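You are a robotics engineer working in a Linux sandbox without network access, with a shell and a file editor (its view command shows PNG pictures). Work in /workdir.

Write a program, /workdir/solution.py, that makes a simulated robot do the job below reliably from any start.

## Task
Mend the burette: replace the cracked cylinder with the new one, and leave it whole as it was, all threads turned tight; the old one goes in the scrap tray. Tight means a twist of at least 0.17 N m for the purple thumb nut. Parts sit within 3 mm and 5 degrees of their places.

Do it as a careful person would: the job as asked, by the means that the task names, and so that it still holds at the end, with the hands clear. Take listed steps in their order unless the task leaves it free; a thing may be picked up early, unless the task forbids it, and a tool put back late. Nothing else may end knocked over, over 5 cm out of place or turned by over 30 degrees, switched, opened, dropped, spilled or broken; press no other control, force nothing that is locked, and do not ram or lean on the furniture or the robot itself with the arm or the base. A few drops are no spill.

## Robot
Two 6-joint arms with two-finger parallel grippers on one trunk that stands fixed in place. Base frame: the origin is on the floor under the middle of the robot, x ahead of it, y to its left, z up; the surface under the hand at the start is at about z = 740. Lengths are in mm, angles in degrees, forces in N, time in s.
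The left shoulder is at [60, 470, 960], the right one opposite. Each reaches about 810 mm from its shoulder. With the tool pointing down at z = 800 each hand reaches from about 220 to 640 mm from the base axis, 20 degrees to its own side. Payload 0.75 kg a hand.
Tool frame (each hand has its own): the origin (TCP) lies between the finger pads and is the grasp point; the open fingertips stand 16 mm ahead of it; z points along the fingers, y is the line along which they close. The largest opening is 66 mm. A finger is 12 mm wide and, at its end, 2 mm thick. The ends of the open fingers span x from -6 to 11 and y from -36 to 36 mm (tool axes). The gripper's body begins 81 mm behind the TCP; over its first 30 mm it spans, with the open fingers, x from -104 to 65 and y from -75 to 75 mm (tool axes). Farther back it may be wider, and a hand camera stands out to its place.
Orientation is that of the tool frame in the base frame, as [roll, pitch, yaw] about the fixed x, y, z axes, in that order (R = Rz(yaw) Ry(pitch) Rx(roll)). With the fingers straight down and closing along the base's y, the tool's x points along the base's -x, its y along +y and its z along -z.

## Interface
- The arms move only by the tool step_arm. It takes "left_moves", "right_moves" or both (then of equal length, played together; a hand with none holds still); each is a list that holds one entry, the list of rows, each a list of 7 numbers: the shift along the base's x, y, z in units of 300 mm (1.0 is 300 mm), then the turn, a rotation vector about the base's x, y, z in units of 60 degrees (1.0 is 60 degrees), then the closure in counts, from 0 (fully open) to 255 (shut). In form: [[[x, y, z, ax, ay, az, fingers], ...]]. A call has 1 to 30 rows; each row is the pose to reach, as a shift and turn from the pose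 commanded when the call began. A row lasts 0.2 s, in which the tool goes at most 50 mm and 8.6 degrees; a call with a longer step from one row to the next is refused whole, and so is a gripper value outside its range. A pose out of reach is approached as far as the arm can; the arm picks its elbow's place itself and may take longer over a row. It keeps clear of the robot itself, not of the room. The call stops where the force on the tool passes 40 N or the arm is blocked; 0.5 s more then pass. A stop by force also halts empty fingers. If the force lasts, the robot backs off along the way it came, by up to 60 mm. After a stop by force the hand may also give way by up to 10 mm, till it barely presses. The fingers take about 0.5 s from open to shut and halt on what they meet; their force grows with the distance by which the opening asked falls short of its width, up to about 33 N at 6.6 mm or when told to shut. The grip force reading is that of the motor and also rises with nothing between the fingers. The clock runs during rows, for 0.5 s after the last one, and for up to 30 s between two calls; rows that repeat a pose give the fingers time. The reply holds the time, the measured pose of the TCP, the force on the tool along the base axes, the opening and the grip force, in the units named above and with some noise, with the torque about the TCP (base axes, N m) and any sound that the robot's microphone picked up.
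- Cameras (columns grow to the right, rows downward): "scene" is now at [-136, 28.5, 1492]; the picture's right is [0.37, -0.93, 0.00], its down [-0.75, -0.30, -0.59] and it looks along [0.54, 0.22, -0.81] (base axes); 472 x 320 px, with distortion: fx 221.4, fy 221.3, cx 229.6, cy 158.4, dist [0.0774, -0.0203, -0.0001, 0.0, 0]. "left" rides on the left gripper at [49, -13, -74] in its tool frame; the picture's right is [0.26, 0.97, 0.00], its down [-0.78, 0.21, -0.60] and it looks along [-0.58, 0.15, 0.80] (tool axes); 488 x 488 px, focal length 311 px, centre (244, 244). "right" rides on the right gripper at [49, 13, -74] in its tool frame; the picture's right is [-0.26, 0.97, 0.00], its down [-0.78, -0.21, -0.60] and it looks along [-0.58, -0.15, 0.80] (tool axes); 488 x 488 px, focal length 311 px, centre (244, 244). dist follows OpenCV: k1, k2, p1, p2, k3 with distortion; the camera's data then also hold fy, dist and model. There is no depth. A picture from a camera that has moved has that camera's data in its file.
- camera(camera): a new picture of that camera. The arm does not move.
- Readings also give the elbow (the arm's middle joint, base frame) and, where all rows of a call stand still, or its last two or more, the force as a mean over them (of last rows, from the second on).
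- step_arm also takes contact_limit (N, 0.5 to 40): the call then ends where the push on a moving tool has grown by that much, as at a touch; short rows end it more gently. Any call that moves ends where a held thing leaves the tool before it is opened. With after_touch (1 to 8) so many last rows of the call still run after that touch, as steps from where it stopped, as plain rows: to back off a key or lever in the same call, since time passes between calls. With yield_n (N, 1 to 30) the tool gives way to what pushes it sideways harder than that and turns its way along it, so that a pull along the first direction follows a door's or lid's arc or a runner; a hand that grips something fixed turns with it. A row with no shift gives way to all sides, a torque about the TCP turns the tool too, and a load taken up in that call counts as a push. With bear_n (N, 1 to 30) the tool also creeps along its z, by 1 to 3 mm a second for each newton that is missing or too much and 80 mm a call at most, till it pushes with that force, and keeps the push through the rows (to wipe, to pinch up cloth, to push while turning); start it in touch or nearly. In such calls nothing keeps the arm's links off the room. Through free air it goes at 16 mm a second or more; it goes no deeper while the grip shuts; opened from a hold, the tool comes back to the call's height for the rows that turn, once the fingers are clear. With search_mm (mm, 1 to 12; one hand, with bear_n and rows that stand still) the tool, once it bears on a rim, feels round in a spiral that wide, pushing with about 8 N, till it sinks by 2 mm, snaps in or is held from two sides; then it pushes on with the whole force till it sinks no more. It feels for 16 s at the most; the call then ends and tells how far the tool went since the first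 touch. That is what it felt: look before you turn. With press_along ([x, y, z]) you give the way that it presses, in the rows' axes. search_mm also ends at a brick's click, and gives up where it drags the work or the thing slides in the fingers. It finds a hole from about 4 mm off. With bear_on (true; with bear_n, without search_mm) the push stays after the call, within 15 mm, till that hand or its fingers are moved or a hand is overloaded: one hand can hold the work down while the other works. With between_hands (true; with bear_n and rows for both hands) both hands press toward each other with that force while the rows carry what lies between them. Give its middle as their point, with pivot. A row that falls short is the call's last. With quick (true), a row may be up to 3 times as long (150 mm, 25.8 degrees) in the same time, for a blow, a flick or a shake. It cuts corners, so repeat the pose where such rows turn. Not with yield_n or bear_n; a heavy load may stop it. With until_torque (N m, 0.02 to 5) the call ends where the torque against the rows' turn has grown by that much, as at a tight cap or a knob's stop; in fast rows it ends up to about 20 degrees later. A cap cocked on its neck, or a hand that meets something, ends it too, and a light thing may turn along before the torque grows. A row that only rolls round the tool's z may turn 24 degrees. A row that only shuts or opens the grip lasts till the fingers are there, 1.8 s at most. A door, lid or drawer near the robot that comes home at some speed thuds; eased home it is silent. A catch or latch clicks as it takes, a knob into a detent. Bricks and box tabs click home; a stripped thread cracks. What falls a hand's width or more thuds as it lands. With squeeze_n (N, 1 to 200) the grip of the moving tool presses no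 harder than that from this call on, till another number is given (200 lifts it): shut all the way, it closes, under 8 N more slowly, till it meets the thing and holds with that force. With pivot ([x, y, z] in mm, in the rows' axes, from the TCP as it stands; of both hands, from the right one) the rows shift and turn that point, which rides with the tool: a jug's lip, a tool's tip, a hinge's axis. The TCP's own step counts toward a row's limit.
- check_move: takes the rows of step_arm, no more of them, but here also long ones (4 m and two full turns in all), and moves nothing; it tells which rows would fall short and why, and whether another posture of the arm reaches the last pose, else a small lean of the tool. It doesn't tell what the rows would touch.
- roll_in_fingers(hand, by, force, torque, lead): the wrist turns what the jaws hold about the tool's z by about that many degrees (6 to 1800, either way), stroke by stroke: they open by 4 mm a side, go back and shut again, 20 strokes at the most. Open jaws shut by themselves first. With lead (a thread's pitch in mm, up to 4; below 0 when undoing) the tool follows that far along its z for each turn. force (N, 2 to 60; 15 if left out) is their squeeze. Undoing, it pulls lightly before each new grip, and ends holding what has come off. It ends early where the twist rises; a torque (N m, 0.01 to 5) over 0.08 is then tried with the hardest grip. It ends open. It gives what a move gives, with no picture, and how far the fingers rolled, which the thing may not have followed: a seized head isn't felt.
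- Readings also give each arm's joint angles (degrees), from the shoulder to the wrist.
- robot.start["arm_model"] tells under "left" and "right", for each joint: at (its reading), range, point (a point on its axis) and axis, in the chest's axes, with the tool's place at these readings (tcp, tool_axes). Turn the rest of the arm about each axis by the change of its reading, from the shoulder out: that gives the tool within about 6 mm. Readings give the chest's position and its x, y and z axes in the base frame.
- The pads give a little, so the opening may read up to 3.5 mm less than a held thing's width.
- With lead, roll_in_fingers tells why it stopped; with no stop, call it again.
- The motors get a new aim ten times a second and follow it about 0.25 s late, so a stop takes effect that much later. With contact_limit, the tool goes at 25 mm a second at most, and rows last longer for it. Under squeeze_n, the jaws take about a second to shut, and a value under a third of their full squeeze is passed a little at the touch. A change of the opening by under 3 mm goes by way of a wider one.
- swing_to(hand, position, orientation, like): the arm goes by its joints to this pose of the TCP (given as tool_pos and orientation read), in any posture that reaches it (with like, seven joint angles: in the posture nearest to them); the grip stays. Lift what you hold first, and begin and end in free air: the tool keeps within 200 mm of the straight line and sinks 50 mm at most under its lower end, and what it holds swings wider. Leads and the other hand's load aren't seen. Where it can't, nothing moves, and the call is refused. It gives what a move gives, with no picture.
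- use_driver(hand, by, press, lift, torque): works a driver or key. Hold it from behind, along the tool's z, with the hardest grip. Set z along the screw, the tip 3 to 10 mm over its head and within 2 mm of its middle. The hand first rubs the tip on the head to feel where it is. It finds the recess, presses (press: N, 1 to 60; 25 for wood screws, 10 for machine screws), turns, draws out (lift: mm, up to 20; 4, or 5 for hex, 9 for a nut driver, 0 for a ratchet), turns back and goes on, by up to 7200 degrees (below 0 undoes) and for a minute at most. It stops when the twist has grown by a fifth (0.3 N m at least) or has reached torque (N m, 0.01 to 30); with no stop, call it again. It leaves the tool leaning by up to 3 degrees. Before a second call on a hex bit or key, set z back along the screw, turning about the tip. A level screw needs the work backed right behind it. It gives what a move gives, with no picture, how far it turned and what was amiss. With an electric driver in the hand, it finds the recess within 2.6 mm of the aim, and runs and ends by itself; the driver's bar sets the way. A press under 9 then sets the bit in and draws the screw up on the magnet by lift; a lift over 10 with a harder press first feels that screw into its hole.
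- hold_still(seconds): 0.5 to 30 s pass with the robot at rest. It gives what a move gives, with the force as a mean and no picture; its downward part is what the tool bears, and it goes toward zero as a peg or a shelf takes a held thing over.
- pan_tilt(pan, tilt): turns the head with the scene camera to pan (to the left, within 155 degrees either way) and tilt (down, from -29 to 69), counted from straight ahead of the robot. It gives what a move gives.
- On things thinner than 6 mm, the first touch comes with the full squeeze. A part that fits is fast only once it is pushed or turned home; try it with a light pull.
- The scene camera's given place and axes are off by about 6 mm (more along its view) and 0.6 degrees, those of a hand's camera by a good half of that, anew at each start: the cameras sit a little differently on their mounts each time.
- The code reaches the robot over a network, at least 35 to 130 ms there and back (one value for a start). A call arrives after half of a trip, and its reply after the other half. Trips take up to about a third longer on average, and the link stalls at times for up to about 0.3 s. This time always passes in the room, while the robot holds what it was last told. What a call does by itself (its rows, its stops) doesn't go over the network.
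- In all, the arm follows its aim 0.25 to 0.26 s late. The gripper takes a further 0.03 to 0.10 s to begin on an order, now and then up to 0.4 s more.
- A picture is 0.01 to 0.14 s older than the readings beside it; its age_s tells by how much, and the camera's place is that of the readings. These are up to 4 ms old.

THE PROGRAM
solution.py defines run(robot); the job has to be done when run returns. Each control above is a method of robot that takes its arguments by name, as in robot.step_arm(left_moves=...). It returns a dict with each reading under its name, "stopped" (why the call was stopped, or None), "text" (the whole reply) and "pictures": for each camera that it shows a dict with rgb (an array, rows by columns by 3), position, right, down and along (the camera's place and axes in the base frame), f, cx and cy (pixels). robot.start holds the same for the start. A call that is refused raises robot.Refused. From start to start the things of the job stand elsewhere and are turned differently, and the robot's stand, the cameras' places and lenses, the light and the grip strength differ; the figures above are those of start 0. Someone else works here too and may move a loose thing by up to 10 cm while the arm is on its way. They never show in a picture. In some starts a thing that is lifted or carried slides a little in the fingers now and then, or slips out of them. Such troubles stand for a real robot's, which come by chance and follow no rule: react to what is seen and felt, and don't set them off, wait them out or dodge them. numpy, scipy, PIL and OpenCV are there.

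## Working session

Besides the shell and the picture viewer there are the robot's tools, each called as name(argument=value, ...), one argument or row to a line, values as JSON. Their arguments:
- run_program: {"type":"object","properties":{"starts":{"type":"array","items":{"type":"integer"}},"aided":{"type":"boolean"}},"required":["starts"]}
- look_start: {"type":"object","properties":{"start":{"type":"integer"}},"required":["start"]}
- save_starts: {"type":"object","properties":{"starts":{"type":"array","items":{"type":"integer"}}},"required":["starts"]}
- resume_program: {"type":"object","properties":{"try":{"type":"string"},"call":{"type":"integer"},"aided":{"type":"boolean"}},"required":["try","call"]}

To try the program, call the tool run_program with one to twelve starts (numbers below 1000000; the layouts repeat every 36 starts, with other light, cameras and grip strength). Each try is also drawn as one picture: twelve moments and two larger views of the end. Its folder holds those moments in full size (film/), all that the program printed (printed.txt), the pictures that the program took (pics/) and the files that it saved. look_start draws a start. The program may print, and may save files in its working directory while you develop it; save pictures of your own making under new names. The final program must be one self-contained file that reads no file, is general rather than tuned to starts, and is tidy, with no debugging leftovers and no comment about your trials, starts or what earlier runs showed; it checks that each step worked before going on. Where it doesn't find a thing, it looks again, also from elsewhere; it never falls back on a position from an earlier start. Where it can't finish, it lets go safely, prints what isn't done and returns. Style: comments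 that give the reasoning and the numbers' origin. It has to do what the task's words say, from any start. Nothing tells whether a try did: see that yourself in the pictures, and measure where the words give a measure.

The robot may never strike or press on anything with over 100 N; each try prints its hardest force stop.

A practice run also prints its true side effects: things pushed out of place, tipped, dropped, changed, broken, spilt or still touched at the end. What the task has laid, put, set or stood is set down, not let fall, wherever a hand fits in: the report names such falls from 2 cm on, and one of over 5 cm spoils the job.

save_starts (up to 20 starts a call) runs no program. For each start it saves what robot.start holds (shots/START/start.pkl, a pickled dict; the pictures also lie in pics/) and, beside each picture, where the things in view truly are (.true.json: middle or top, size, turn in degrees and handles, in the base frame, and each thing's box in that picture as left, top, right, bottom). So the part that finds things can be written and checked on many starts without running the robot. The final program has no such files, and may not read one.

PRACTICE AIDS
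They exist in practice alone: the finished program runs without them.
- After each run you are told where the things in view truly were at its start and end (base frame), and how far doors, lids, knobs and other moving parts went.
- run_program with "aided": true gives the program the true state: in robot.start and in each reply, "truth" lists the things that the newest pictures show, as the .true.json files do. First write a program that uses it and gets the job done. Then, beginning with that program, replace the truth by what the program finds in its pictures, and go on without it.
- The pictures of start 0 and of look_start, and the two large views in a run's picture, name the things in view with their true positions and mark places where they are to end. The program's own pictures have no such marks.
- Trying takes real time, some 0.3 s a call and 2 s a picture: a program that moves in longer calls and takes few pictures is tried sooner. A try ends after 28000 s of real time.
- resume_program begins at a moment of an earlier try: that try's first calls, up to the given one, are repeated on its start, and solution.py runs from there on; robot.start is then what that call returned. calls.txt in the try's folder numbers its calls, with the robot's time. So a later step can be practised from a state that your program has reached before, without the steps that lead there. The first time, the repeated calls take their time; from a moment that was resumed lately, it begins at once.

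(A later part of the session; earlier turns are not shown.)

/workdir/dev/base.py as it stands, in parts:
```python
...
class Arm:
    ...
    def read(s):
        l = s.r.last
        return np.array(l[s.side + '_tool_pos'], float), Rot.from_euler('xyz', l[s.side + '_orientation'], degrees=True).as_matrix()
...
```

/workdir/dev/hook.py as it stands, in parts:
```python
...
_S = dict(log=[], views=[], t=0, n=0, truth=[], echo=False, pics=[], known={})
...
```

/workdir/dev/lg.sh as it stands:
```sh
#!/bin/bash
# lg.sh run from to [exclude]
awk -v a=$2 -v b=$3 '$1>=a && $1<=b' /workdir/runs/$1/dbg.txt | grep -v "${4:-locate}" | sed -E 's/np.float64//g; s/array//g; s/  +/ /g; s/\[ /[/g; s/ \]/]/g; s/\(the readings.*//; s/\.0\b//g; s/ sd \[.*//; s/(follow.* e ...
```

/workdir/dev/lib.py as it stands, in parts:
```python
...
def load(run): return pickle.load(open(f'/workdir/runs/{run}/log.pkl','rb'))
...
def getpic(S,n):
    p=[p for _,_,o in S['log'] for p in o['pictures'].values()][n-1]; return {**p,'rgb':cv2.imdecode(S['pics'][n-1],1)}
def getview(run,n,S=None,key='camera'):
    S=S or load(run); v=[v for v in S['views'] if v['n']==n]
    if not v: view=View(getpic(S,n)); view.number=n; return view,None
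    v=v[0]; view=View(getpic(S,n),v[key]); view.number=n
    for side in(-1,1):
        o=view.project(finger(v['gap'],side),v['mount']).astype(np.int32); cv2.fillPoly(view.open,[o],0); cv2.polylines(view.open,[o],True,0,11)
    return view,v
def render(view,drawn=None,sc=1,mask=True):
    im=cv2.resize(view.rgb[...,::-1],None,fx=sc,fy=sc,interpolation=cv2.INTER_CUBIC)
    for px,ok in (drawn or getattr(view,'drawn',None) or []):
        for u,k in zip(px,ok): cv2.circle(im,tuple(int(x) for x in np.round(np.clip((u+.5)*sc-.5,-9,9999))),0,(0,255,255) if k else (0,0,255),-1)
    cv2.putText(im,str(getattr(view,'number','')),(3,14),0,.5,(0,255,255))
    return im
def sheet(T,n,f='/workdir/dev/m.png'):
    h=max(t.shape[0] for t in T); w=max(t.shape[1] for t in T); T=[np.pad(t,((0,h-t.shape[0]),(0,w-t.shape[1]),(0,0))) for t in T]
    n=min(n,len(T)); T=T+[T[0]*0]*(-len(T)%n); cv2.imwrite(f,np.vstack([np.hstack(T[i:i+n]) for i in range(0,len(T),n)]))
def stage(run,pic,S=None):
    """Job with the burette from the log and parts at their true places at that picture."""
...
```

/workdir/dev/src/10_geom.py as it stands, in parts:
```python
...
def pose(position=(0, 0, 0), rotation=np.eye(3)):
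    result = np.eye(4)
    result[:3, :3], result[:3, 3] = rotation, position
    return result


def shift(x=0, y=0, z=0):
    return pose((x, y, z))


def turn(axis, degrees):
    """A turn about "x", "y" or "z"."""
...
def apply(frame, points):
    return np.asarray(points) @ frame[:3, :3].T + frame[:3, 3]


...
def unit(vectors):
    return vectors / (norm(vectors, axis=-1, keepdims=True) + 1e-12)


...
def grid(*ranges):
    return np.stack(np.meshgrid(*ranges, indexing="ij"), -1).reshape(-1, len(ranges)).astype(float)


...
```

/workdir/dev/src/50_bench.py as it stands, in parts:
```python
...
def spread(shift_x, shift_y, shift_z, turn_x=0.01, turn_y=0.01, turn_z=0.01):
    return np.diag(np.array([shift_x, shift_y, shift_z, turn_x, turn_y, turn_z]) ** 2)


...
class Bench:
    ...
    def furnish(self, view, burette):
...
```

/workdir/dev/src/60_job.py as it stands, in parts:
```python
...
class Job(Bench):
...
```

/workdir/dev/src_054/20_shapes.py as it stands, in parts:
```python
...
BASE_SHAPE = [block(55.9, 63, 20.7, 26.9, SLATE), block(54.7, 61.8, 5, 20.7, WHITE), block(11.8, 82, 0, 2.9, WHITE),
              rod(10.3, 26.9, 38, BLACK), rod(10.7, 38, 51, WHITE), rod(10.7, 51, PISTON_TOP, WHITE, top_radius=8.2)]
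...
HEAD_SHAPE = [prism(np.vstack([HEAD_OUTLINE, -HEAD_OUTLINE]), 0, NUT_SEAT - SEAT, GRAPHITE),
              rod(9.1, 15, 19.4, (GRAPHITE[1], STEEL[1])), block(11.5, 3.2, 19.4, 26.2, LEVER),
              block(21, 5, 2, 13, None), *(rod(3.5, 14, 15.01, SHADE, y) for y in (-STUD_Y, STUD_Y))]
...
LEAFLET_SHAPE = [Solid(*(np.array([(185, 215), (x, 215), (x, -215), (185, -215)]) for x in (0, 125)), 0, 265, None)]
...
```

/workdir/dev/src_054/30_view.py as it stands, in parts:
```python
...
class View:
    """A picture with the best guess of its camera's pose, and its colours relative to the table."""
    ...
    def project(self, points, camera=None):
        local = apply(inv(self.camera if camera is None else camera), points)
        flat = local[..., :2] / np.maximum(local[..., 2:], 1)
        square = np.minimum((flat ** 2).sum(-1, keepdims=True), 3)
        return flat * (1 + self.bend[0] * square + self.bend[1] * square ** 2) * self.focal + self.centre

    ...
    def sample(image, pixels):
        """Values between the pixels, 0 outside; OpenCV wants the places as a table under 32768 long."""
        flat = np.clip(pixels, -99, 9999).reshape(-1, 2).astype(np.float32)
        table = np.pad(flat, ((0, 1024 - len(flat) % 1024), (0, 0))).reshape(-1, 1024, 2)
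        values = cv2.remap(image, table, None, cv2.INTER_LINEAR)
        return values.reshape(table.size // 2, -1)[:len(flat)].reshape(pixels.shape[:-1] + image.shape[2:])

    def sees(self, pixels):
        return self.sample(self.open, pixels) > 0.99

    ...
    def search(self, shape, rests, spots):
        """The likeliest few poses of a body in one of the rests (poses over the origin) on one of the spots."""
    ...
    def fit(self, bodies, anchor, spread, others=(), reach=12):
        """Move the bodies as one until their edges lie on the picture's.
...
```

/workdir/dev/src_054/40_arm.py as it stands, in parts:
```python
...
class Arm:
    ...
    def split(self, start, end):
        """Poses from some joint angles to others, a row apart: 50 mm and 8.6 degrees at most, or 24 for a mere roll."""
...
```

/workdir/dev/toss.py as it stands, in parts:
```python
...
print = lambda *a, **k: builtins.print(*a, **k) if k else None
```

run_program(
  starts=[1,3,5,8,11,14,17,20,23,26,29,32],
  aided=true,
)

```text
start 1: the program ran to its end; ended at 607 s after 269 calls; force stops 0; side effects: none; picture: runs/056_start1/film.png
truly, at the start (base frame, mm): new cylinder middle [362.0, -96.0, 770.0], turned -20.0 degrees; valve head middle [450.0, 20.0, 841.0], turned -90.0 degrees; purple thumb nut middle [450.0, 64.0, 850.0], turned -90.0 degrees; purple thumb nut middle [450.0, -24.0, 850.0], turned -90.0 degrees; cracked cylinder middle [450.0, 20.0, 798.0], turned -90.0 degrees; scrap top [530.0, -177.0, 744.0], turned 166.0 degrees; scrap tray middle [530.0, -177.0, 754.0], turned 166.0 degrees
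truly, at the end (base frame, mm): new cylinder middle [362.0, -96.0, 770.0], turned -20.0 degrees; valve head middle [445.0, 231.0, 753.0], turned 91.0 degrees; purple thumb nut middle [310.0, 65.0, 747.0], turned 140.0 degrees; purple thumb nut middle [312.0, -22.0, 747.0], turned -111.0 degrees; cracked cylinder middle [450.0, 20.0, 798.0], turned -90.0 degrees; scrap top [530.0, -177.0, 744.0], turned 166.0 degrees; folded purple works t-shirt middle [457.0, 505.0, 769.0], turned -89.0 degrees; folded purple works t-shirt middle [452.0, 507.0, 749.0], turned -91.0 degrees; scrap tray middle [530.0, -177.0, 754.0], turned 166.0 degrees

start 3: the program ran to its end; ended at 710 s after 319 calls; force stops 0; side effects: pb head was dropped, not set down; picture: runs/056_start3/film.png
truly, at the start (base frame, mm): new cylinder middle [375.0, 179.0, 770.0], turned 80.0 degrees; valve head middle [450.0, 120.0, 841.0], turned -90.0 degrees; purple thumb nut middle [450.0, 164.0, 850.0], turned -90.0 degrees; purple thumb nut middle [450.0, 76.0, 850.0], turned -90.0 degrees; cracked cylinder middle [450.0, 120.0, 798.0], turned -90.0 degrees; scrap top [389.0, -32.0, 744.0], turned -129.0 degrees; scrap tray middle [389.0, -32.0, 754.0], turned -129.0 degrees; burette leaflet middle [719.0, 79.0, 873.0], turned -99.0 degrees
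truly, at the end (base frame, mm): new cylinder middle [375.0, 179.0, 770.0], turned 80.0 degrees; valve head middle [535.0, 311.0, 753.0], turned -98.0 degrees; purple thumb nut middle [479.0, 225.0, 753.0], turned -78.0 degrees; purple thumb nut middle [316.0, 64.0, 747.0], turned 134.0 degrees; cracked cylinder middle [450.0, 120.0, 798.0], turned -90.0 degrees; scrap top [389.0, -32.0, 744.0], turned -129.0 degrees; folded purple works t-shirt middle [457.0, 605.0, 769.0], turned -89.0 degrees; folded purple works t-shirt middle [452.0, 607.0, 749.0], turned -91.0 degrees

start 5: the program ran to its end; ended at 798 s after 355 calls; force stops 0; side effects: none; picture: runs/056_start5/film.png
truly, at the start (base frame, mm): new cylinder middle [466.0, -73.0, 770.0], turned 120.0 degrees; valve head middle [450.0, 120.0, 841.0], turned -90.0 degrees; purple thumb nut middle [450.0, 164.0, 850.0], turned -90.0 degrees; purple thumb nut middle [450.0, 76.0, 850.0], turned -90.0 degrees; cracked cylinder middle [450.0, 120.0, 798.0], turned -90.0 degrees; scrap top [350.0, -60.0, 744.0], turned -90.0 degrees; scrap tray middle [350.0, -60.0, 754.0], turned -90.0 degrees
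truly, at the end (base frame, mm): new cylinder middle [466.0, -73.0, 770.0], turned 120.0 degrees; valve head middle [382.0, 326.0, 753.0], turned 39.0 degrees; purple thumb nut middle [306.0, 99.0, 747.0], turned 135.0 degrees; purple thumb nut middle [320.0, 190.0, 747.0], turned 134.0 degrees; cracked cylinder middle [450.0, 120.0, 798.0], turned -90.0 degrees; scrap top [350.0, -60.0, 744.0], turned -90.0 degrees; folded purple works t-shirt middle [457.0, 605.0, 769.0], turned -89.0 degrees; folded purple works t-shirt middle [452.0, 607.0, 749.0], turned -91.0 degrees

start 8: the program ran to its end; ended at 1337 s after 305 calls; force stops 0; side effects: none; picture: runs/056_start8/film.png
truly, at the start (base frame, mm): new cylinder middle [487.0, 274.0, 770.0], turned 83.0 degrees; valve head middle [450.0, 170.0, 841.0], turned -90.0 degrees; purple thumb nut middle [450.0, 214.0, 850.0], turned -90.0 degrees; purple thumb nut middle [450.0, 126.0, 850.0], turned -90.0 degrees; cracked cylinder middle [450.0, 170.0, 798.0], turned -90.0 degrees; scrap top [425.0, -13.0, 744.0], turned 12.0 degrees; scrap tray middle [425.0, -13.0, 754.0], turned 12.0 degrees
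truly, at the end (base frame, mm): new cylinder middle [489.0, 282.0, 770.0], turned 87.0 degrees; valve head middle [437.0, 267.0, 758.0], turned -8.0 degrees; purple thumb nut middle [319.0, 89.0, 747.0], turned 118.0 degrees; purple thumb nut middle [304.0, 179.0, 747.0], turned 132.0 degrees; cracked cylinder middle [450.0, 170.0, 798.0], turned -90.0 degrees; scrap top [425.0, -13.0, 744.0], turned 12.0 degrees; folded purple works t-shirt middle [457.0, 655.0, 769.0], turned -89.0 degrees; folded purple works t-shirt middle [452.0, 657.0, 749.0], turned -91.0 degrees

start 11: the program ran to its end; ended at 1180 s after 299 calls; force stops 0; side effects: none; picture: runs/056_start11/film.png
truly, at the start (base frame, mm): new cylinder middle [597.0, 154.0, 770.0], turned 170.0 degrees; valve head middle [500.0, 120.0, 841.0], turned -90.0 degrees; purple thumb nut middle [500.0, 164.0, 850.0], turned -90.0 degrees; purple thumb nut middle [500.0, 76.0, 850.0], turned -90.0 degrees; cracked cylinder middle [500.0, 120.0, 798.0], turned -90.0 degrees; scrap top [596.0, -113.0, 744.0], turned 84.0 degrees; scrap tray middle [596.0, -113.0, 754.0], turned 84.0 degrees
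truly, at the end (base frame, mm): new cylinder middle [597.0, 154.0, 770.0], turned 170.0 degrees; valve head middle [471.0, 421.0, 753.0], turned -18.0 degrees; purple thumb nut middle [356.0, 83.0, 747.0], turned 149.0 degrees; purple thumb nut middle [372.0, 187.0, 747.0], turned 162.0 degrees; cracked cylinder middle [500.0, 120.0, 798.0], turned -90.0 degrees; scrap top [596.0, -113.0, 744.0], turned 84.0 degrees; folded purple works t-shirt middle [507.0, 605.0, 769.0], turned -89.0 degrees; folded purple works t-shirt middle [502.0, 607.0, 749.0], turned -91.0 degrees

start 14: the program ran to its end; ended at 1408 s after 469 calls; force stops 0; side effects: none; picture: runs/056_start14/film.png
truly, at the start (base frame, mm): new cylinder middle [524.0, 133.0, 770.0], turned 24.0 degrees; valve head middle [450.0, 170.0, 841.0], turned -90.0 degrees; purple thumb nut middle [450.0, 214.0, 850.0], turned -90.0 degrees; purple thumb nut middle [450.0, 126.0, 850.0], turned -90.0 degrees; cracked cylinder middle [450.0, 170.0, 798.0], turned -90.0 degrees; scrap top [350.0, -10.0, 744.0], turned -90.0 degrees; scrap tray middle [350.0, -10.0, 754.0], turned -90.0 degrees
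truly, at the end (base frame, mm): new cylinder middle [524.0, 133.0, 770.0], turned 24.0 degrees; valve head middle [434.0, 474.0, 758.0], turned -19.0 degrees; purple thumb nut middle [310.0, 124.0, 747.0], turned 129.0 degrees; purple thumb nut middle [308.0, 216.0, 747.0], turned 133.0 degrees; cracked cylinder middle [450.0, 170.0, 798.0], turned -90.0 degrees; scrap top [350.0, -10.0, 744.0], turned -90.0 degrees; folded purple works t-shirt middle [457.0, 655.0, 769.0], turned -89.0 degrees; folded purple works t-shirt middle [452.0, 657.0, 749.0], turned -91.0 degrees

start 17: the program ran to its end; ended at 587 s after 246 calls; force stops 0; side effects: none; picture: runs/056_start17/film.png
truly, at the start (base frame, mm): new cylinder middle [376.0, -116.0, 770.0], turned 159.0 degrees; valve head middle [450.0, 120.0, 841.0], turned -90.0 degrees; purple thumb nut middle [450.0, 164.0, 850.0], turned -90.0 degrees; purple thumb nut middle [450.0, 76.0, 850.0], turned -90.0 degrees; cracked cylinder middle [450.0, 120.0, 798.0], turned -90.0 degrees; scrap top [367.0, 8.0, 744.0], turned 65.0 degrees; scrap tray middle [367.0, 8.0, 754.0], turned 65.0 degrees
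truly, at the end (base frame, mm): new cylinder middle [376.0, -116.0, 770.0], turned 159.0 degrees; valve head middle [634.0, 282.0, 753.0], turned -86.0 degrees; purple thumb nut middle [403.0, 271.0, 747.0], turned -39.0 degrees; purple thumb nut middle [318.0, 188.0, 747.0], turned 144.0 degrees; cracked cylinder middle [450.0, 120.0, 798.0], turned -90.0 degrees; scrap top [367.0, 8.0, 744.0], turned 65.0 degrees; folded purple works t-shirt middle [457.0, 605.0, 769.0], turned -89.0 degrees; folded purple works t-shirt middle [452.0, 607.0, 749.0], turned -91.0 degrees

start 20: the program ran to its end; ended at 803 s after 338 calls; force stops 0; side effects: none; picture: runs/056_start20/film.png
truly, at the start (base frame, mm): new cylinder middle [443.0, -89.0, 770.0], turned -92.0 degrees; valve head middle [450.0, 120.0, 841.0], turned -90.0 degrees; purple thumb nut middle [450.0, 164.0, 850.0], turned -90.0 degrees; purple thumb nut middle [450.0, 76.0, 850.0], turned -90.0 degrees; cracked cylinder middle [450.0, 120.0, 798.0], turned -90.0 degrees; scrap top [350.0, -60.0, 744.0], turned -90.0 degrees; scrap tray middle [350.0, -60.0, 754.0], turned -90.0 degrees; burette leaflet middle [621.0, 206.0, 873.0], turned -91.0 degrees
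truly, at the end (base frame, mm): new cylinder middle [443.0, -89.0, 770.0], turned -92.0 degrees; valve head middle [372.0, 393.0, 753.0], turned 36.0 degrees; purple thumb nut middle [309.0, 169.0, 747.0], turned 128.0 degrees; purple thumb nut middle [311.0, 79.0, 747.0], turned 135.0 degrees; cracked cylinder middle [450.0, 120.0, 798.0], turned -90.0 degrees; scrap top [350.0, -60.0, 744.0], turned -90.0 degrees; folded purple works t-shirt middle [457.0, 605.0, 769.0], turned -89.0 degrees; folded purple works t-shirt middle [452.0, 607.0, 749.0], turned -91.0 degrees; burette leaflet middle [621.0, 206.0, 873.0], turned -91.0 degrees

start 23: the program ran to its end; ended at 620 s after 319 calls; force stops 13, the hardest at 48 N; side effects: none; picture: runs/056_start23/film.png
truly, at the start (base frame, mm): new cylinder middle [571.0, -27.0, 770.0], turned 114.0 degrees; valve head middle [450.0, 170.0, 841.0], turned -90.0 degrees; purple thumb nut middle [450.0, 214.0, 850.0], turned -90.0 degrees; purple thumb nut middle [450.0, 126.0, 850.0], turned -90.0 degrees; cracked cylinder middle [450.0, 170.0, 798.0], turned -90.0 degrees; scrap top [461.0, -20.0, 744.0], turned -116.0 degrees; scrap tray middle [461.0, -20.0, 754.0], turned -116.0 degrees
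truly, at the end (base frame, mm): new cylinder middle [571.0, -27.0, 770.0], turned 114.0 degrees; valve head middle [423.0, 281.0, 753.0], turned -151.0 degrees; purple thumb nut middle [313.0, 109.0, 747.0], turned 133.0 degrees; purple thumb nut middle [311.0, 215.0, 747.0], turned 131.0 degrees; cracked cylinder middle [450.0, 170.0, 798.0], turned -90.0 degrees; scrap top [461.0, -20.0, 744.0], turned -116.0 degrees; folded purple works t-shirt middle [457.0, 655.0, 769.0], turned -89.0 degrees; folded purple works t-shirt middle [452.0, 657.0, 749.0], turned -91.0 degrees

start 26: the program ran to its end; ended at 516 s after 209 calls; force stops 0; side effects: none; picture: runs/056_start26/film.png
truly, at the start (base frame, mm): new cylinder middle [400.0, 142.0, 770.0], turned 99.0 degrees; valve head middle [450.0, 20.0, 841.0], turned -90.0 degrees; purple thumb nut middle [450.0, 64.0, 850.0], turned -90.0 degrees; purple thumb nut middle [450.0, -24.0, 850.0], turned -90.0 degrees; cracked cylinder middle [450.0, 20.0, 798.0], turned -90.0 degrees; scrap top [392.0, -113.0, 744.0], turned 160.0 degrees; scrap tray middle [392.0, -113.0, 754.0], turned 160.0 degrees; folded purple works t-shirt middle [457.0, 505.0, 769.0], turned -89.0 degrees; folded purple works t-shirt middle [452.0, 507.0, 749.0], turned -91.0 degrees
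truly, at the end (base frame, mm): new cylinder middle [400.0, 142.0, 770.0], turned 99.0 degrees; valve head middle [447.0, 263.0, 758.0], turned 75.0 degrees; purple thumb nut middle [319.0, 114.0, 747.0], turned -160.0 degrees; purple thumb nut middle [302.0, 27.0, 747.0], turned -109.0 degrees; cracked cylinder middle [450.0, 20.0, 798.0], turned -90.0 degrees; scrap top [392.0, -113.0, 744.0], turned 160.0 degrees; folded purple works t-shirt middle [457.0, 505.0, 769.0], turned -89.0 degrees; folded purple works t-shirt middle [452.0, 507.0, 749.0], turned -91.0 degrees; scrap tray middle [392.0, -113.0, 754.0], turned 160.0 degrees

start 29: the program ran to its end; ended at 655 s after 304 calls; force stops 0; side effects: none; picture: runs/056_start29/film.png
truly, at the start (base frame, mm): new cylinder middle [515.0, 98.0, 770.0], turned -30.0 degrees; valve head middle [450.0, 220.0, 841.0], turned -90.0 degrees; purple thumb nut middle [450.0, 264.0, 850.0], turned -90.0 degrees; purple thumb nut middle [450.0, 176.0, 850.0], turned -90.0 degrees; cracked cylinder middle [450.0, 220.0, 798.0], turned -90.0 degrees; scrap top [417.0, 34.0, 744.0], turned -2.0 degrees; scrap tray middle [417.0, 34.0, 754.0], turned -2.0 degrees
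truly, at the end (base frame, mm): new cylinder middle [515.0, 98.0, 770.0], turned -30.0 degrees; valve head middle [414.0, 310.0, 757.0], turned 178.0 degrees; purple thumb nut middle [323.0, 296.0, 747.0], turned 127.0 degrees; purple thumb nut middle [309.0, 177.0, 747.0], turned 133.0 degrees; cracked cylinder middle [450.0, 220.0, 798.0], turned -90.0 degrees; scrap top [417.0, 34.0, 744.0], turned -2.0 degrees; folded purple works t-shirt middle [455.0, 719.0, 769.0], turned -88.0 degrees

start 32: the program ran to its end; ended at 1061 s after 448 calls; force stops 0; side effects: none; picture: runs/056_start32/film.png
truly, at the start (base frame, mm): new cylinder middle [558.0, 235.0, 770.0], turned 141.0 degrees; valve head middle [500.0, 120.0, 841.0], turned -90.0 degrees; purple thumb nut middle [500.0, 164.0, 850.0], turned -90.0 degrees; purple thumb nut middle [500.0, 76.0, 850.0], turned -90.0 degrees; cracked cylinder middle [500.0, 120.0, 798.0], turned -90.0 degrees; scrap top [400.0, -60.0, 744.0], turned -90.0 degrees; scrap tray middle [400.0, -60.0, 754.0], turned -90.0 degrees
truly, at the end (base frame, mm): new cylinder middle [558.0, 235.0, 770.0], turned 141.0 degrees; valve head middle [413.0, 277.0, 753.0], turned -118.0 degrees; purple thumb nut middle [530.0, 223.0, 753.0], turned -7.0 degrees; purple thumb nut middle [354.0, 134.0, 747.0], turned -165.0 degrees; cracked cylinder middle [500.0, 120.0, 798.0], turned -90.0 degrees; scrap top [400.0, -60.0, 744.0], turned -90.0 degrees; folded purple works t-shirt middle [507.0, 605.0, 769.0], turned -89.0 degrees; folded purple works t-shirt middle [502.0, 607.0, 749.0], turned -91.0 degrees
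```

```bash
cd /workdir; cat > dev/ts.py <<'E'
import sys,re,glob
for f in sorted(glob.glob(f'/workdir/runs/{sys.argv[1]}*/dbg.txt'),key=lambda f:int(re.search(r'start(\d+)',f)[1])):
    out=[]; on=False; want=False; tr=''
    for l in open(f):
        w=l.split()
        if len(w)<3: continue
        m=re.search(r'measure valve head.*\[\(\[(.*?)\], (\S+), (\S+)\)\]',l)
        if m: tr='(%s y%d t%d)'%(m[1].replace('.0','').replace(' ',''),float(m[2]),float(m[3]))
        if w[2]=='TOSS': on=True; out.append(f'\n {w[0]} TOSS {float(w[3]):.0f}')
        elif not on: continue
        elif w[2]=='route': out.append(f'{w[0]}:route{tr}')
        elif w[2]=='put': out.append('put')
        elif w[2]=='GOT': out.append('OK')
        elif w[2] in('TROUBLE','CRASH'): out.append(w[0]+':!'+' '.join(w[3:]).replace('the valve head','').replace('the ','')[:44])
        elif w[2]=='real': out.append('real %d'%float(w[3]))
    print('==',f.split('/')[3],*out)
E
python3 dev/ts.py 056
```

```text
== 056_start1 
 164 TOSS 55 170:route(460,221,758 y-137 t90) OK 
 181 TOSS 139 187:route(442,204,758 y-159 t90) put 212:route(445,231,753 y91 t0) 215:! is not where it was 228:route(445,231,753 y91 t0) 231:! is not where it was 244:route(445,231,753 y91 t0) 249:! is not where it was 262:route(445,231,753 y91 t0) 267:! is not where it was 268:!FAILED  is not where it was real 1409
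== 056_start3 
 136 TOSS 58 142:route(400,275,753 y-99 t0) OK 
 152 TOSS 50 158:route(517,306,753 y-101 t0) OK 
 168 TOSS 49 174:route(383,353,753 y-102 t0) OK 
 183 TOSS 48 189:route(418,260,753 y-118 t0) OK 
 199 TOSS 49 205:route(367,293,758 y-118 t90) OK put 226:route(534,354,753 y28 t0) OK 
 235 TOSS 50 241:route(421,240,758 y35 t90) OK 
 253 TOSS 155 261:route(370,405,758 y28 t90) put 286:route(535,350,753 y-79 t0) OK 
 300 TOSS 58 306:route(378,370,753 y-99 t0) OK 
 315 TOSS 49 real 1544
== 056_start5 
 141 TOSS 46 147:route(411,296,753 y-80 t0) OK 
 157 TOSS 68 163:route(473,311,758 y-74 t90) 166:! is not where it was 170:route(449,386,758 y-74 t90) OK 
 179 TOSS 155 185:route(319,260,753 y-36 t180) put 207:route(438,314,758 y-3 t90) put 233:route(393,322,753 y-74 t0) OK 
 245 TOSS 76 251:route(447,262,753 y-77 t0) OK 
 261 TOSS 82 268:route(455,329,758 y-76 t90) put 287:route(439,326,753 y-77 t0) OK 
 298 TOSS 55 304:route(391,277,753 y-70 t0) OK 
 316 TOSS 55 324:route(401,321,758 y-17 t90) OK 
 333 TOSS 170 341:route(405,223,755 y-2 t5) OK 
 351 TOSS 56 real 1755
== 056_start8 
 137 TOSS 56 143:route(384,338,758 y-90 t90) OK put 166:route(434,406,753 y12 t0) OK 
 177 TOSS 67 203:route(437,267,758 y-8 t105) 206:! is not where it was 212:route(437,267,758 y-8 t105) 212:!no grip on  is free and in reach 235:route(437,267,758 y-8 t105) 238:! is not where it was 262:route(437,267,758 y-8 t105) 265:! is not where it was 271:route(437,267,758 y-8 t105) 271:!no grip on  is free and in reach 300:route(437,267,758 y-8 t105) 303:! is not where it was 304:!FAILED  is not where it was real 3110
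== 056_start11 
 137 TOSS 50 143:route(479,282,753 y-47 t0) OK 
 152 TOSS 73 160:route(425,301,758 y-19 t90) OK 
 170 TOSS 169 204:! is nowhere to be seen 235:! is nowhere to be seen 266:! is nowhere to be seen 297:! is nowhere to be seen 298:!FAILED  is nowhere to be seen real 2490
== 056_start14 
 147 TOSS 49 153:route(547,380,753 y-96 t0) 156:! is not where it was 157:route(604,372,753 y-95 t0) OK 
 166 TOSS 50 172:route(313,336,753 y-66 t0) OK 
 185 TOSS 58 191:route(419,299,755 y-83 t2) OK 
 201 TOSS 54 207:route(447,353,753 y-167 t180) put 247:route(387,366,757 y105 t117) OK 
 259 TOSS 160 265:route(550,259,753 y-66 t180) put 286:route(393,368,758 y-75 t90) put 312:route(429,381,753 y-1 t0) OK 
 325 TOSS 54 333:route(429,277,758 y-6 t90) OK 
 342 TOSS 170 362:route(434,474,758 y-19 t90) 365:! does not lie as it seemed to 366:route(434,474,758 y-19 t90) 369:! is not where it was 396:route(434,474,758 y-19 t90) 399:! does not lie as it seemed to 400:route(434,474,758 y-19 t90) 403:! is not where it was 430:route(434,474,758 y-19 t90) 433:! does not lie as it seemed to 434:route(434,474,758 y-19 t90) 437:! is not where it was 464:route(434,474,758 y-19 t90) 467:! does not lie as it seemed to 468:!FAILED  does not lie as it seemed to real 2666
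== 056_start17 
 140 TOSS 49 146:route(441,301,758 y-79 t90) put 167:route(529,347,753 y-75 t0) OK 
 176 TOSS 46 194:route(420,311,758 y-73 t90) put 219:route(531,348,753 y-75 t0) OK 
 229 TOSS 76 235:route(634,282,753 y-86 t0) 235:!no grip on  is free and in reach 238:route(634,282,753 y-86 t0) 238:!no grip on  is free and in reach 241:route(634,282,753 y-86 t0) 241:!no grip on  is free and in reach 244:route(634,282,753 y-86 t0) 244:!no grip on  is free and in reach 245:!FAILED no grip on  is free and in reach real 1341
== 056_start20 
 133 TOSS 61 139:route(304,310,753 y-91 t0) OK 
 153 TOSS 84 159:route(323,308,753 y-23 t0) OK 
 171 TOSS 64 179:route(413,310,758 y-22 t90) 182:! is not where it was 188:route(461,291,758 y-22 t90) OK 
 197 TOSS 170 205:route(348,257,754 y0 t167) put 230:route(408,337,758 y-15 t90) put 251:route(410,349,753 y-4 t0) OK 
 261 TOSS 54 267:route(421,283,753 y0 t0) OK 
 276 TOSS 66 282:route(428,244,758 y2 t90) OK 
 302 TOSS 170 308:route(424,273,753 y39 t0) OK 
 319 TOSS 54 325:route(400,318,758 y45 t90) OK 
 334 TOSS 155 real 1841
== 056_start23 
 135 TOSS 54 141:route(423,345,753 y-91 t0) OK 
 152 TOSS 49 158:route(430,355,753 y-101 t0) OK 
 168 TOSS 49 174:route(508,330,753 y-101 t180) put 197:route(429,368,758 y179 t90) OK 
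 211 TOSS 170 217:route(423,281,753 y-151 t0) 224:!left arm was stopped: stopped in row 4 (left 225:route(423,281,753 y-151 t0) 232:!left arm was stopped: stopped in row 4 (left 233:route(423,281,753 y-151 t0) 239:!left arm was stopped: stopped in row 5 (left 240:route(423,281,753 y-151 t0) 246:!left arm was stopped: stopped in row 4 (left 247:route(423,281,753 y-151 t0) 253:!left arm was stopped: stopped in row 4 (left 254:route(423,281,753 y-151 t0) 261:!left arm was stopped: stopped in row 4 (left 262:route(423,281,753 y-151 t0) 269:!left arm was stopped: stopped in row 4 (left 270:route(423,281,753 y-151 t0) 277:!left arm was stopped: stopped in row 4 (left 278:route(423,281,753 y-151 t0) 285:!left arm was stopped: stopped in row 4 (left 286:route(423,281,753 y-151 t0) 294:!left arm was stopped: stopped in row 4 (left 295:route(423,281,753 y-151 t0) 302:!left arm was stopped: stopped in row 4 (left 303:route(423,281,753 y-151 t0) 310:!left arm was stopped: stopped in row 4 (left 311:route(423,281,753 y-151 t0) 317:!left arm was stopped: stopped in row 4 (left 318:!FAILED left arm was stopped: stopped in row  real 1218
== 056_start26 
 157 TOSS 49 163:route(494,236,753 y-125 t180) put 183:route(447,263,758 y75 t90) 186:! is not where it was 190:route(447,263,758 y75 t90) 193:! is not where it was 197:route(447,263,758 y75 t90) 200:! is not where it was 204:route(447,263,758 y75 t90) 207:! is not where it was 208:!FAILED  is not where it was real 1247
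== 056_start29 
 133 TOSS 50 139:route(443,388,753 y-89 t0) OK 
 148 TOSS 54 154:route(429,359,753 y-140 t0) OK 
 163 TOSS 57 169:route(396,428,753 y-140 t0) OK 
 179 TOSS 71 185:route(462,316,753 y163 t180) put 206:route(406,430,758 y81 t90) 209:! is not where it was 210:route(333,420,758 y78 t90) put 231:route(440,434,753 y-150 t0) OK 
 243 TOSS 74 249:route(460,345,758 y147 t90) OK 
 258 TOSS 170 264:route(481,534,753 y179 t0) OK 
 281 TOSS 59 287:route(414,310,757 y178 t117) 290:! does not lie as it seemed to 291:route(414,310,757 y178 t117) 294:! does not lie as it seemed to 295:route(414,310,757 y178 t117) 298:! does not lie as it seemed to 299:route(414,310,757 y178 t117) 302:! does not lie as it seemed to 303:!FAILED  does not lie as it seemed to real 1470
== 056_start32 
 143 TOSS 45 149:route(454,335,754 y-89 t167) put 175:route(540,357,758 y-75 t90) put 195:route(547,359,753 y-74 t0) OK 
 204 TOSS 54 210:route(410,326,753 y-102 t0) OK 
 220 TOSS 49 226:route(431,314,753 y-112 t0) OK 236:!left arm was stopped: stopped in row 12 (lef 240:route(430,297,758 y-150 t90) OK 
 250 TOSS 170 276:route(448,219,754 y-165 t167) put 296:route(542,357,758 y-75 t90) put 319:route(545,360,753 y-76 t0) OK 
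 328 TOSS 82 334:route(561,322,753 y-128 t0) OK 
 348 TOSS 46 354:route(429,315,753 y-158 t180) put 375:route(541,360,758 y104 t90) put 394:route(546,360,753 y107 t0) OK 
 405 TOSS 61 412:route(430,265,758 y86 t90) put 433:route(546,359,753 y-134 t0) OK 
 443 TOSS 64 real 2352
```

```bash
cd /workdir; cat > dev/cp.py <<'E'
# cp.py cols scale run:call ... : the picture taken at (or last before) that call
import sys; exec(open('/workdir/dev/lib.py').read())
cols,sc,*a=sys.argv[1:]; T=[]; C={}
for x in a:
    r,c=x.split(':'); S=C.setdefault(r,None) or load(r); C[r]=S
    v=[v for v in S['views'] if v['call']<=int(c.strip('o'))][-1]; view,v=getview(r,v['n'],S); view.number=f"{r[4:]} call {v['call']} pic {v['n']}"
    T.append(render(view,v['drawn'] if c.endswith('o') else None,float(sc)))
sheet(T,int(cols))
E
python3 dev/cp.py 4 0.8 056_start1:212 056_start1:215 056_start8:203 056_start8:206 056_start11:176 056_start11:179 056_start14:362 056_start14:365 056_start14:369 056_start17:235 056_start23:217 056_start23:222 056_start26:183 056_start26:186 056_start29:290 056_start29:294
```

```text
(no output)
```

View /workdir/dev/m.png

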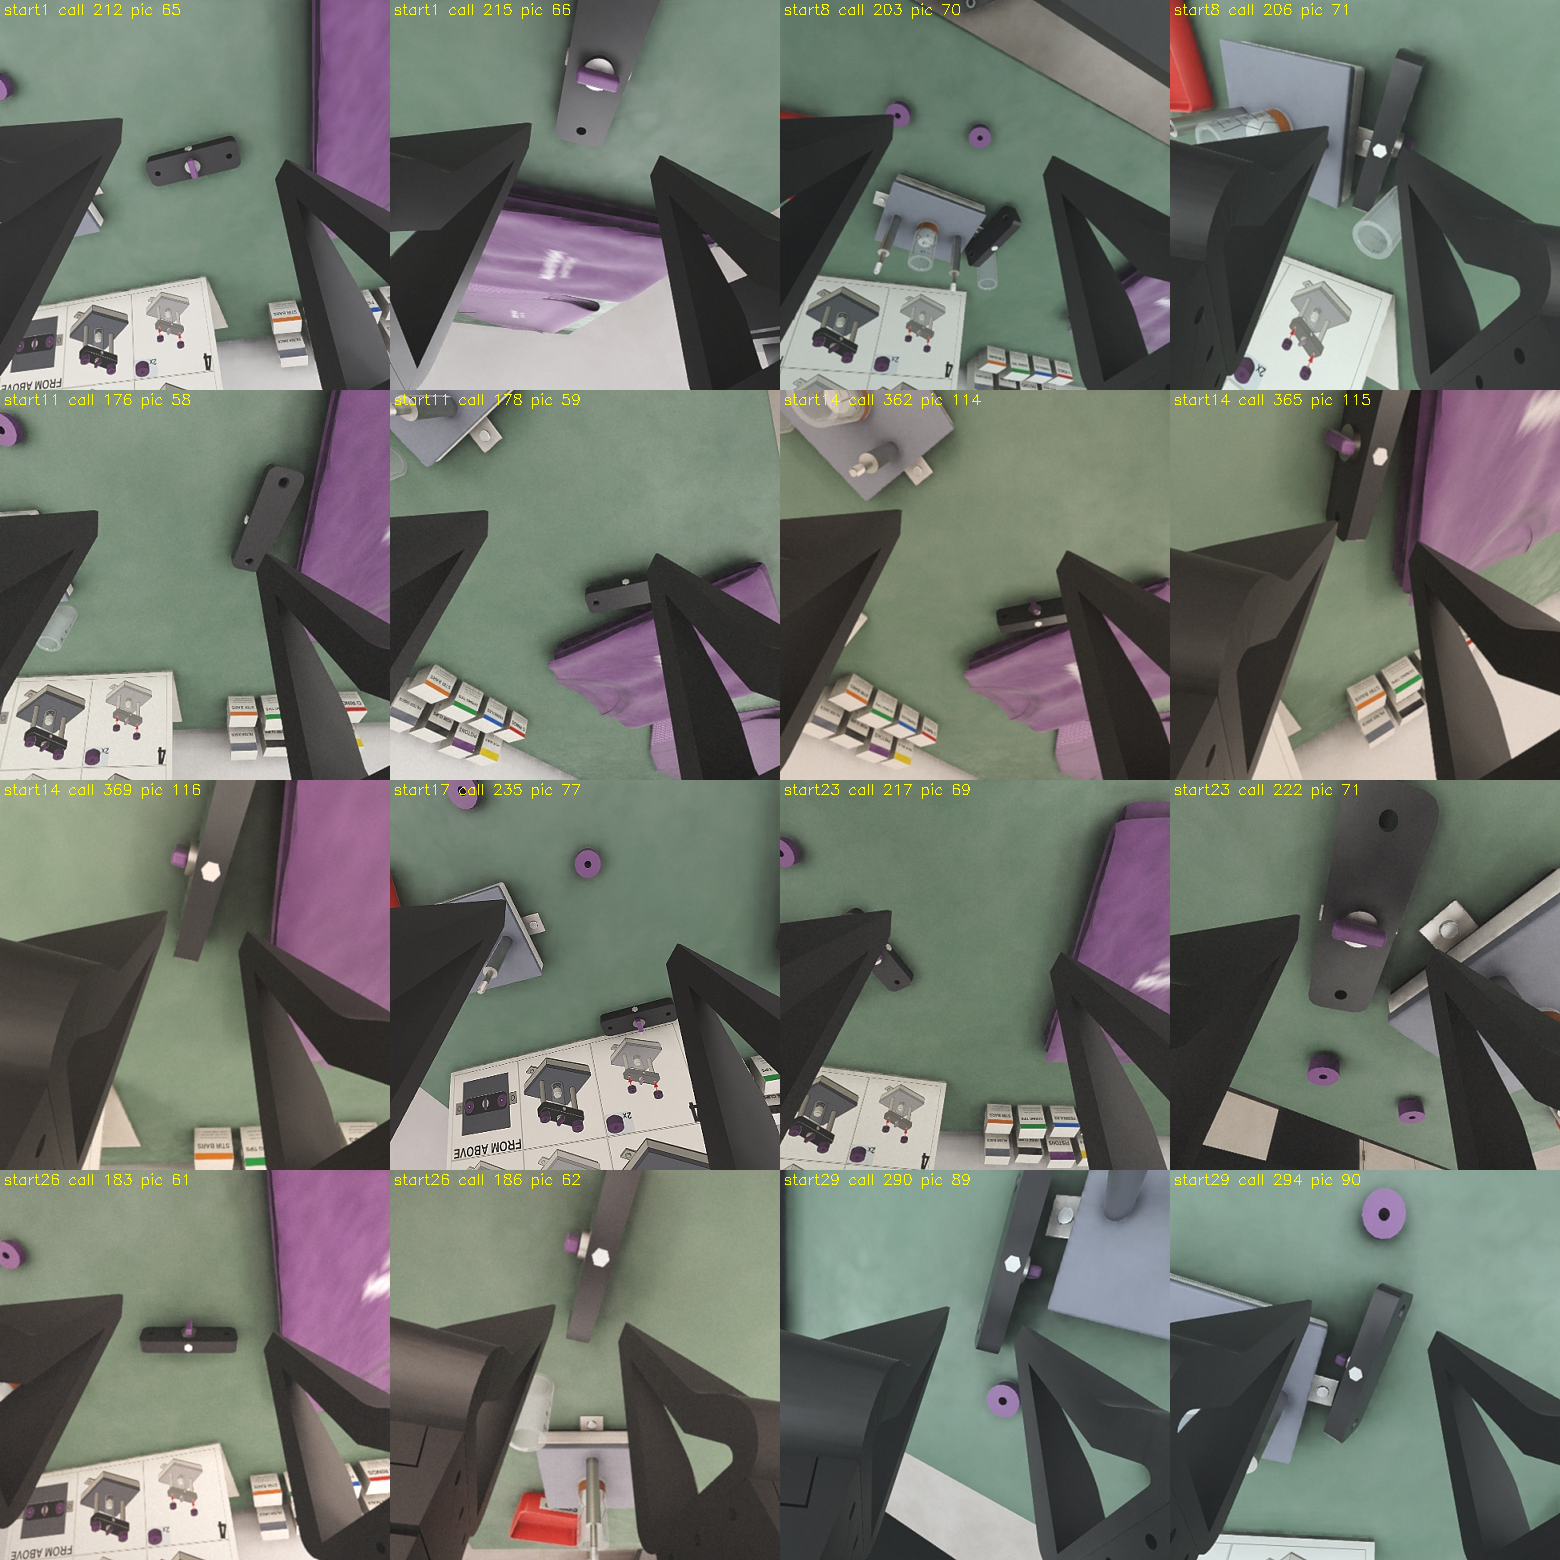

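```bash
cd /workdir; dev/lg.sh 056_start1 198 215 "locate\|follow" 150 | sed -E 's/ \[\(\[.*//; s/measure valve head//' | grep -v "share 0.[0-2]" | tail -22; dev/lg.sh 056_start23 217 225 "locate\|search\|measure" 190; cat > dev/hb0.py <<'E'
# collect views of the resting head with its true pose
import sys; exec(open('/workdir/dev/lib.py').read())
out=[]
for r in sorted(glob.glob('/workdir/runs/056*')):
    run=r.split('/')[-1]; S=load(run); txt=open(r+'/dbg.txt').read()
    first=int(re.search(r'^(\d+) \S+ TOSS',txt,re.M)[1])
    pics=sorted({int(m[2]) for m in re.finditer(r'^(\d+) \S+ (?:measure valve head pic|search) (\d+)',txt,re.M) if int(m[1])>first})
    held={int(m[1]) for m in re.finditer(r'inhand valve head pic (\d+)',txt)}
    job,_=stage(run,pics[0],S); _S['echo']=False
    for n in pics:
        if n in held: continue
        view,v=getview('',n,S); t=[t for t in v['truth'] if t['name']=='valve head']; c=[t for t in S['start']['truth'] if t['name']=='valve head']
        if not t: continue
        t=t[0]; off=np.r_[job.burette[:2,3]-c[0]['centre'][:2],0]
        out.append(dict(run=run,n=n,call=v['call'],pic=getpic(S,n),camera=view.camera,open=view.open.astype(np.uint8),centre=np.array(t['centre'])+off,yaw=t['yaw'],tilt=t['tilt'],burette=job.burette,leaflet=[f for s,f in job.fixtures[2:]],frames=[p.frame for p in job.parts]))
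    print(run,len(out),flush=True)
pickle.dump(out,open('/tmp/hb.pkl','wb'))
E
python3 dev/hb0.py | tail -1
```

```text
212 415s  pic 65 [-4.3 0.3 -5.7 16.4 6.7 0.6] share 0.9 87 [-6.5 211.3 21.5 3.6 -173.2 -5.1]
212 415s  pic 65 [-5.4 -0.7 -3.6 -5.3 7.3 4.9] share 0.9 88 [-7.4 209.6 23.5 7.7 -171.5 -11.3]
212 415s route valve head [((4.9), 'left', 18, ([455.18, 26.5]))]
215 431s  pic 66 [0.8 -0.2 0.0 0.0 -4.6 -1.7] share 0.4 93 [-3.2 211. 0.7 -6.3 -0.2 178.5]
215 431s  pic 66 [1.7 -7.6 -1.5 -2.5 3.3 0.5] share 0.4 57 [-2.3 203.8 25.1 177.3 1.3 -5.1]
215 431s  pic 66 [1.8 -4.7 -4.5 -15.9 -6.2 -0.0] share 0.3 85 [-1.8 206.0 8.3 9.9 -4.5 -178.5]
215 431s  pic 66 [2.0 -5.4 -3.3 9.2 -5.9 1.6] share 0.3 81 [-1.6 205.2 9.5 9.3 -5.7 -178.2]
215 431s  pic 66 [3.2 -13.3 1.2 3.8 -3.2 2.1] share 0.4 77 [-1.6 199.0 29. 170.7 3.2 5.1]
215 431s  pic 66 [0.8 -0.2 0.0 0.0 -4.6 -1.7] share 0.4 93 [-3.2 211. 0.7 -6.3 -0.2 178.5]
215 431s search 66 [(0.68, ([456., 238., 740.])), (0.52, ([456. , 230. , 766.2])), (0.51, ([456. , 242. , 766.2]))]
215 431s search 66 []
215 431s search 66 []
215 431s  pic 66 [-0.7 -0.2 0.4 0.0 -4.0 -2.4] share 0.4 93 [-3.2 211.1 0.4 0.1 -4.0 -1.4]
215 431s  pic 66 [0.1 -0.6 -1.2 -1.6 2.6 -0.2] share 0.4 57 [-2.3 203.0 24.9 1.2 -177.3 2.5]
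215 431s  pic 66 [-0.5 -0.1 0.1 -0.4 -4.8 11.7] share 0.3 83 [-2.9 211.3 0.1 0.1 -4.8 -2.1]
215 431s  pic 66 [3.3 7.6 0.6 0.0 -4.0 -2.4] share 0.4 93 [-3.2 211.0 0.6 0.0 -4.0 -1.3]
215 431s  pic 66 [0.3 -7.5 -0.8 -2.9 2.7 -0.0] share 0.3 52 [-2.2 204.2 25.3 1.5 -177.2 4.6]
215 431s  pic 66 [0.3 -5.1 -3.8 9.6 -6. 0.9] share 0.3 80 [-1.8 205.8 8.6 -3.2 -6.0 1.2]
215 431s  pic 66 [0.1 -4.7 -4.5 -15.8 -6.0 -0.6] share 0.3 83 [-2.0 206.3 7.9 -2.7 -6.1 1.1]
215 431s  pic 66 [1.3 -12.2 1.4 2.4 2.0 0.9] share 0.3 54 [-1.3 200.5 28.7 3.3 -177.3 16.4]
215 431s  pic 66 [0.2 -9.6 -3.0 -11.3 -1.5 -1.1] share 0.3 52 [-2.8 201.5 24.3 -0.1 178.3 2.5]
215 431s TROUBLE the valve head is not where it was
217 455s route valve head [((4.8), 'left', 0, ([439.26, 162.2]))]
219 469s follow left [414.4 276.0 833.2] err [0.5 0.6 3.0] F [-4.2, 2.7, 1.5] gap 52.7 
221 472s follow left [414.9 274. 795.5] err [2. -1.0 0.9] F [3, -1.4, 0] gap 52.7 
223 474s follow left [418.9 273.2 779.4] err [5.9 -1.5 18.3] F [-2.6, 3.1, 10.5] gap 52.7 
225 478s follow left [420.3 272.3 829.7] err [-0.6 0.0 -1.7] F [-2.7, 1.4, -1] gap 52.7 
225 478s route valve head [((4.6), 'left', 0, ([439.26, 162.2]))]
056_start8 561
```

```bash
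cd /workdir; cat > dev/hb1.py <<'E'
# reference poses per episode
import sys; exec(open('/workdir/dev/lib.py').read()); _S['echo']=False; _S['mute']=True
D=pickle.load(open('/tmp/hb.pkl','rb'))
def mk(d):
    view=View(d['pic'],d['camera']); view.open=d['open'].astype(np.float32); view.number=d['n']; return view
E={}
for d in D: E.setdefault((d['run'],tuple(np.round(d['centre'])),d['yaw'],d['tilt']),[]).append(d)
out=[]
for k,ds in E.items():
    d=ds[0]; t=d['tilt']; hd=turn('z',d['yaw']-90); best=[]
    ds=[d for d in ds if (lambda v:v.sees(v.project(d['centre'])))(mk(d))]
    keep=[]
    for d in ds:
        if all(norm((d['camera']-e['camera'])[:3,3])>8 for e in keep): keep.append(d)
    ds=keep[:9]
    if not ds: continue
    for ax,s in ([('y',1)] if t in(0,180) else [('y',1),('y',-1)] if 45<t<135 else itertools.product('xy',(1,-1))):
        f=pose(d['centre'])@hd@turn(ax,s*t)@shift(z=-13.1); sc=0
        for d in ds:
            v=mk(d); m=pose(d['centre']); six,_,sh,c=v.fit([(HEAD_SHAPE,f)],m,spread(2,2,2,turn_z=1),[(BASE_SHAPE,d['burette'])],10); sc+=sh**2
        best.append((sc,f))
    best.sort(key=lambda b:-b[0])
    for d in ds: d['ref']=best[0][1]; out.append(d)
    if len(best)>1 and best[0][0]<1.15*best[1][0]: print('close',k,[round(b[0],2) for b in best])
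pickle.dump(out,open('/tmp/hb2.pkl','wb')); print(len(E),len(out))
# colours of faces
rows=[]
for d in out:
    v=mk(d)
    if norm(d['centre']-v.camera[:3,3])>200: continue
    f=d['ref']
    for nm,n,pts in (('top',(0,0,1),grid((-8,0,8),(-33,-25,25,33),[15])),('bottom',(0,0,-1),grid((-8,0,8),(-33,-25,0,25,33),[0])),('side',(1,0,0),grid([18],(-40,-25,25,40),[7.5])),('side',(-1,0,0),grid([-18],(-40,-25,25,40),[7.5])),('end',(0,1,0),grid((-5,5),[56],[7.5])),('end',(0,-1,0),grid((-5,5),[-56],[7.5]))):
        P=apply(f,pts); N=f[:3,:3]@n; ok=v.sees(v.project(P))&(unit(v.camera[:3,3]-P)@N>0.3)
        if ok.sum()>1: rows.append((round(N[2]*4)/4,*np.median(v.sample(v.colour,v.project(P))[ok],0)))
rows=np.array(rows)
for z in np.unique(rows[:,0]): r=rows[rows[:,0]==z,1:]; print(z,len(r),np.median(r,0),r.std(0))
E
python3 dev/hb1.py
```

```text
close ('056_start14', (np.float64(425.0), np.float64(293.0), np.float64(755.0)), -83.0, 2) [np.float64(1.56), np.float64(1.4), np.float64(1.27), np.float64(1.25)]
90 380
0.0 4 [ 0.41  0.06 -0.  ] [0.06 0.02 0.  ]
1.0 250 [0.57 0.21 0.01] [0.06 0.03 0.01]
```

```bash
cd /workdir; cat > dev/hbl.py <<'E'
import sys; exec(open('/workdir/dev/lib.py').read()); _S['echo']=False; _S['mute']=True
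D=pickle.load(open('/tmp/hb2.pkl','rb'))
def mk(d):
    view=View(d['pic'],d['camera']); view.open=d['open'].astype(np.float32); view.number=d['n']; return view
def mkjob(d):
    job=Job.__new__(Job); job.held=None; job.leaflet=lambda v:[(LEAFLET_SHAPE,f) for f in d['leaflet']]; c=job.candidates; job.candidates=lambda *a:[]
    job.furnish(mk(d),d['burette']); del job.candidates
    for p,f in zip(job.parts,d['frames']): p.frame,p.lost=f,False
    job.head.fell=True; job.head.frame=d['ref']; return job
def get(s,n): return next(d for d in D if d['run'].endswith('start%d'%s) and d['n']==n)
def over(ds,cols=4,sc=2,h=200):
    T=[]
    for d in ds:
        v=mk(d); six,_,sh,c=v.fit([(HEAD_SHAPE,d['ref'])],pose(d['centre']),spread(3,3,2,turn_z=2),[(BASE_SHAPE,d['burette'])],12)
        k=sc if norm(d['centre']-v.camera[:3,3])<200 else 1.7*sc
        im=cv2.resize(np.clip(v.rgb[...,::-1]*1.5,0,255).astype(np.uint8),None,fx=k,fy=k,interpolation=cv2.INTER_CUBIC)
        for u,ok in zip(*v.drawn[-1]): cv2.circle(im,tuple(int(x) for x in (u+.5)*k),1,(0,255,255) if ok else (0,0,255),-1)
        t=cv2.getRectSubPix(im,(2*h,3*h),tuple(np.clip(v.drawn[-1][0].mean(0)*k,(h,1.5*h),9999))); cv2.putText(t,'%s %d %.2f %d'%(d['run'][4:],d['n'],sh,c),(3,14),0,.5,(0,255,255)); T.append(t)
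    sheet(T,cols)
E
python3 - <<'E'
exec(open('/workdir/dev/hbl.py').read())
over([get(*k) for k in ((1,66),(26,62),(14,115),(29,89),(8,71),(11,58),(14,116),(23,71))])
E
```

```text
(no output)
```

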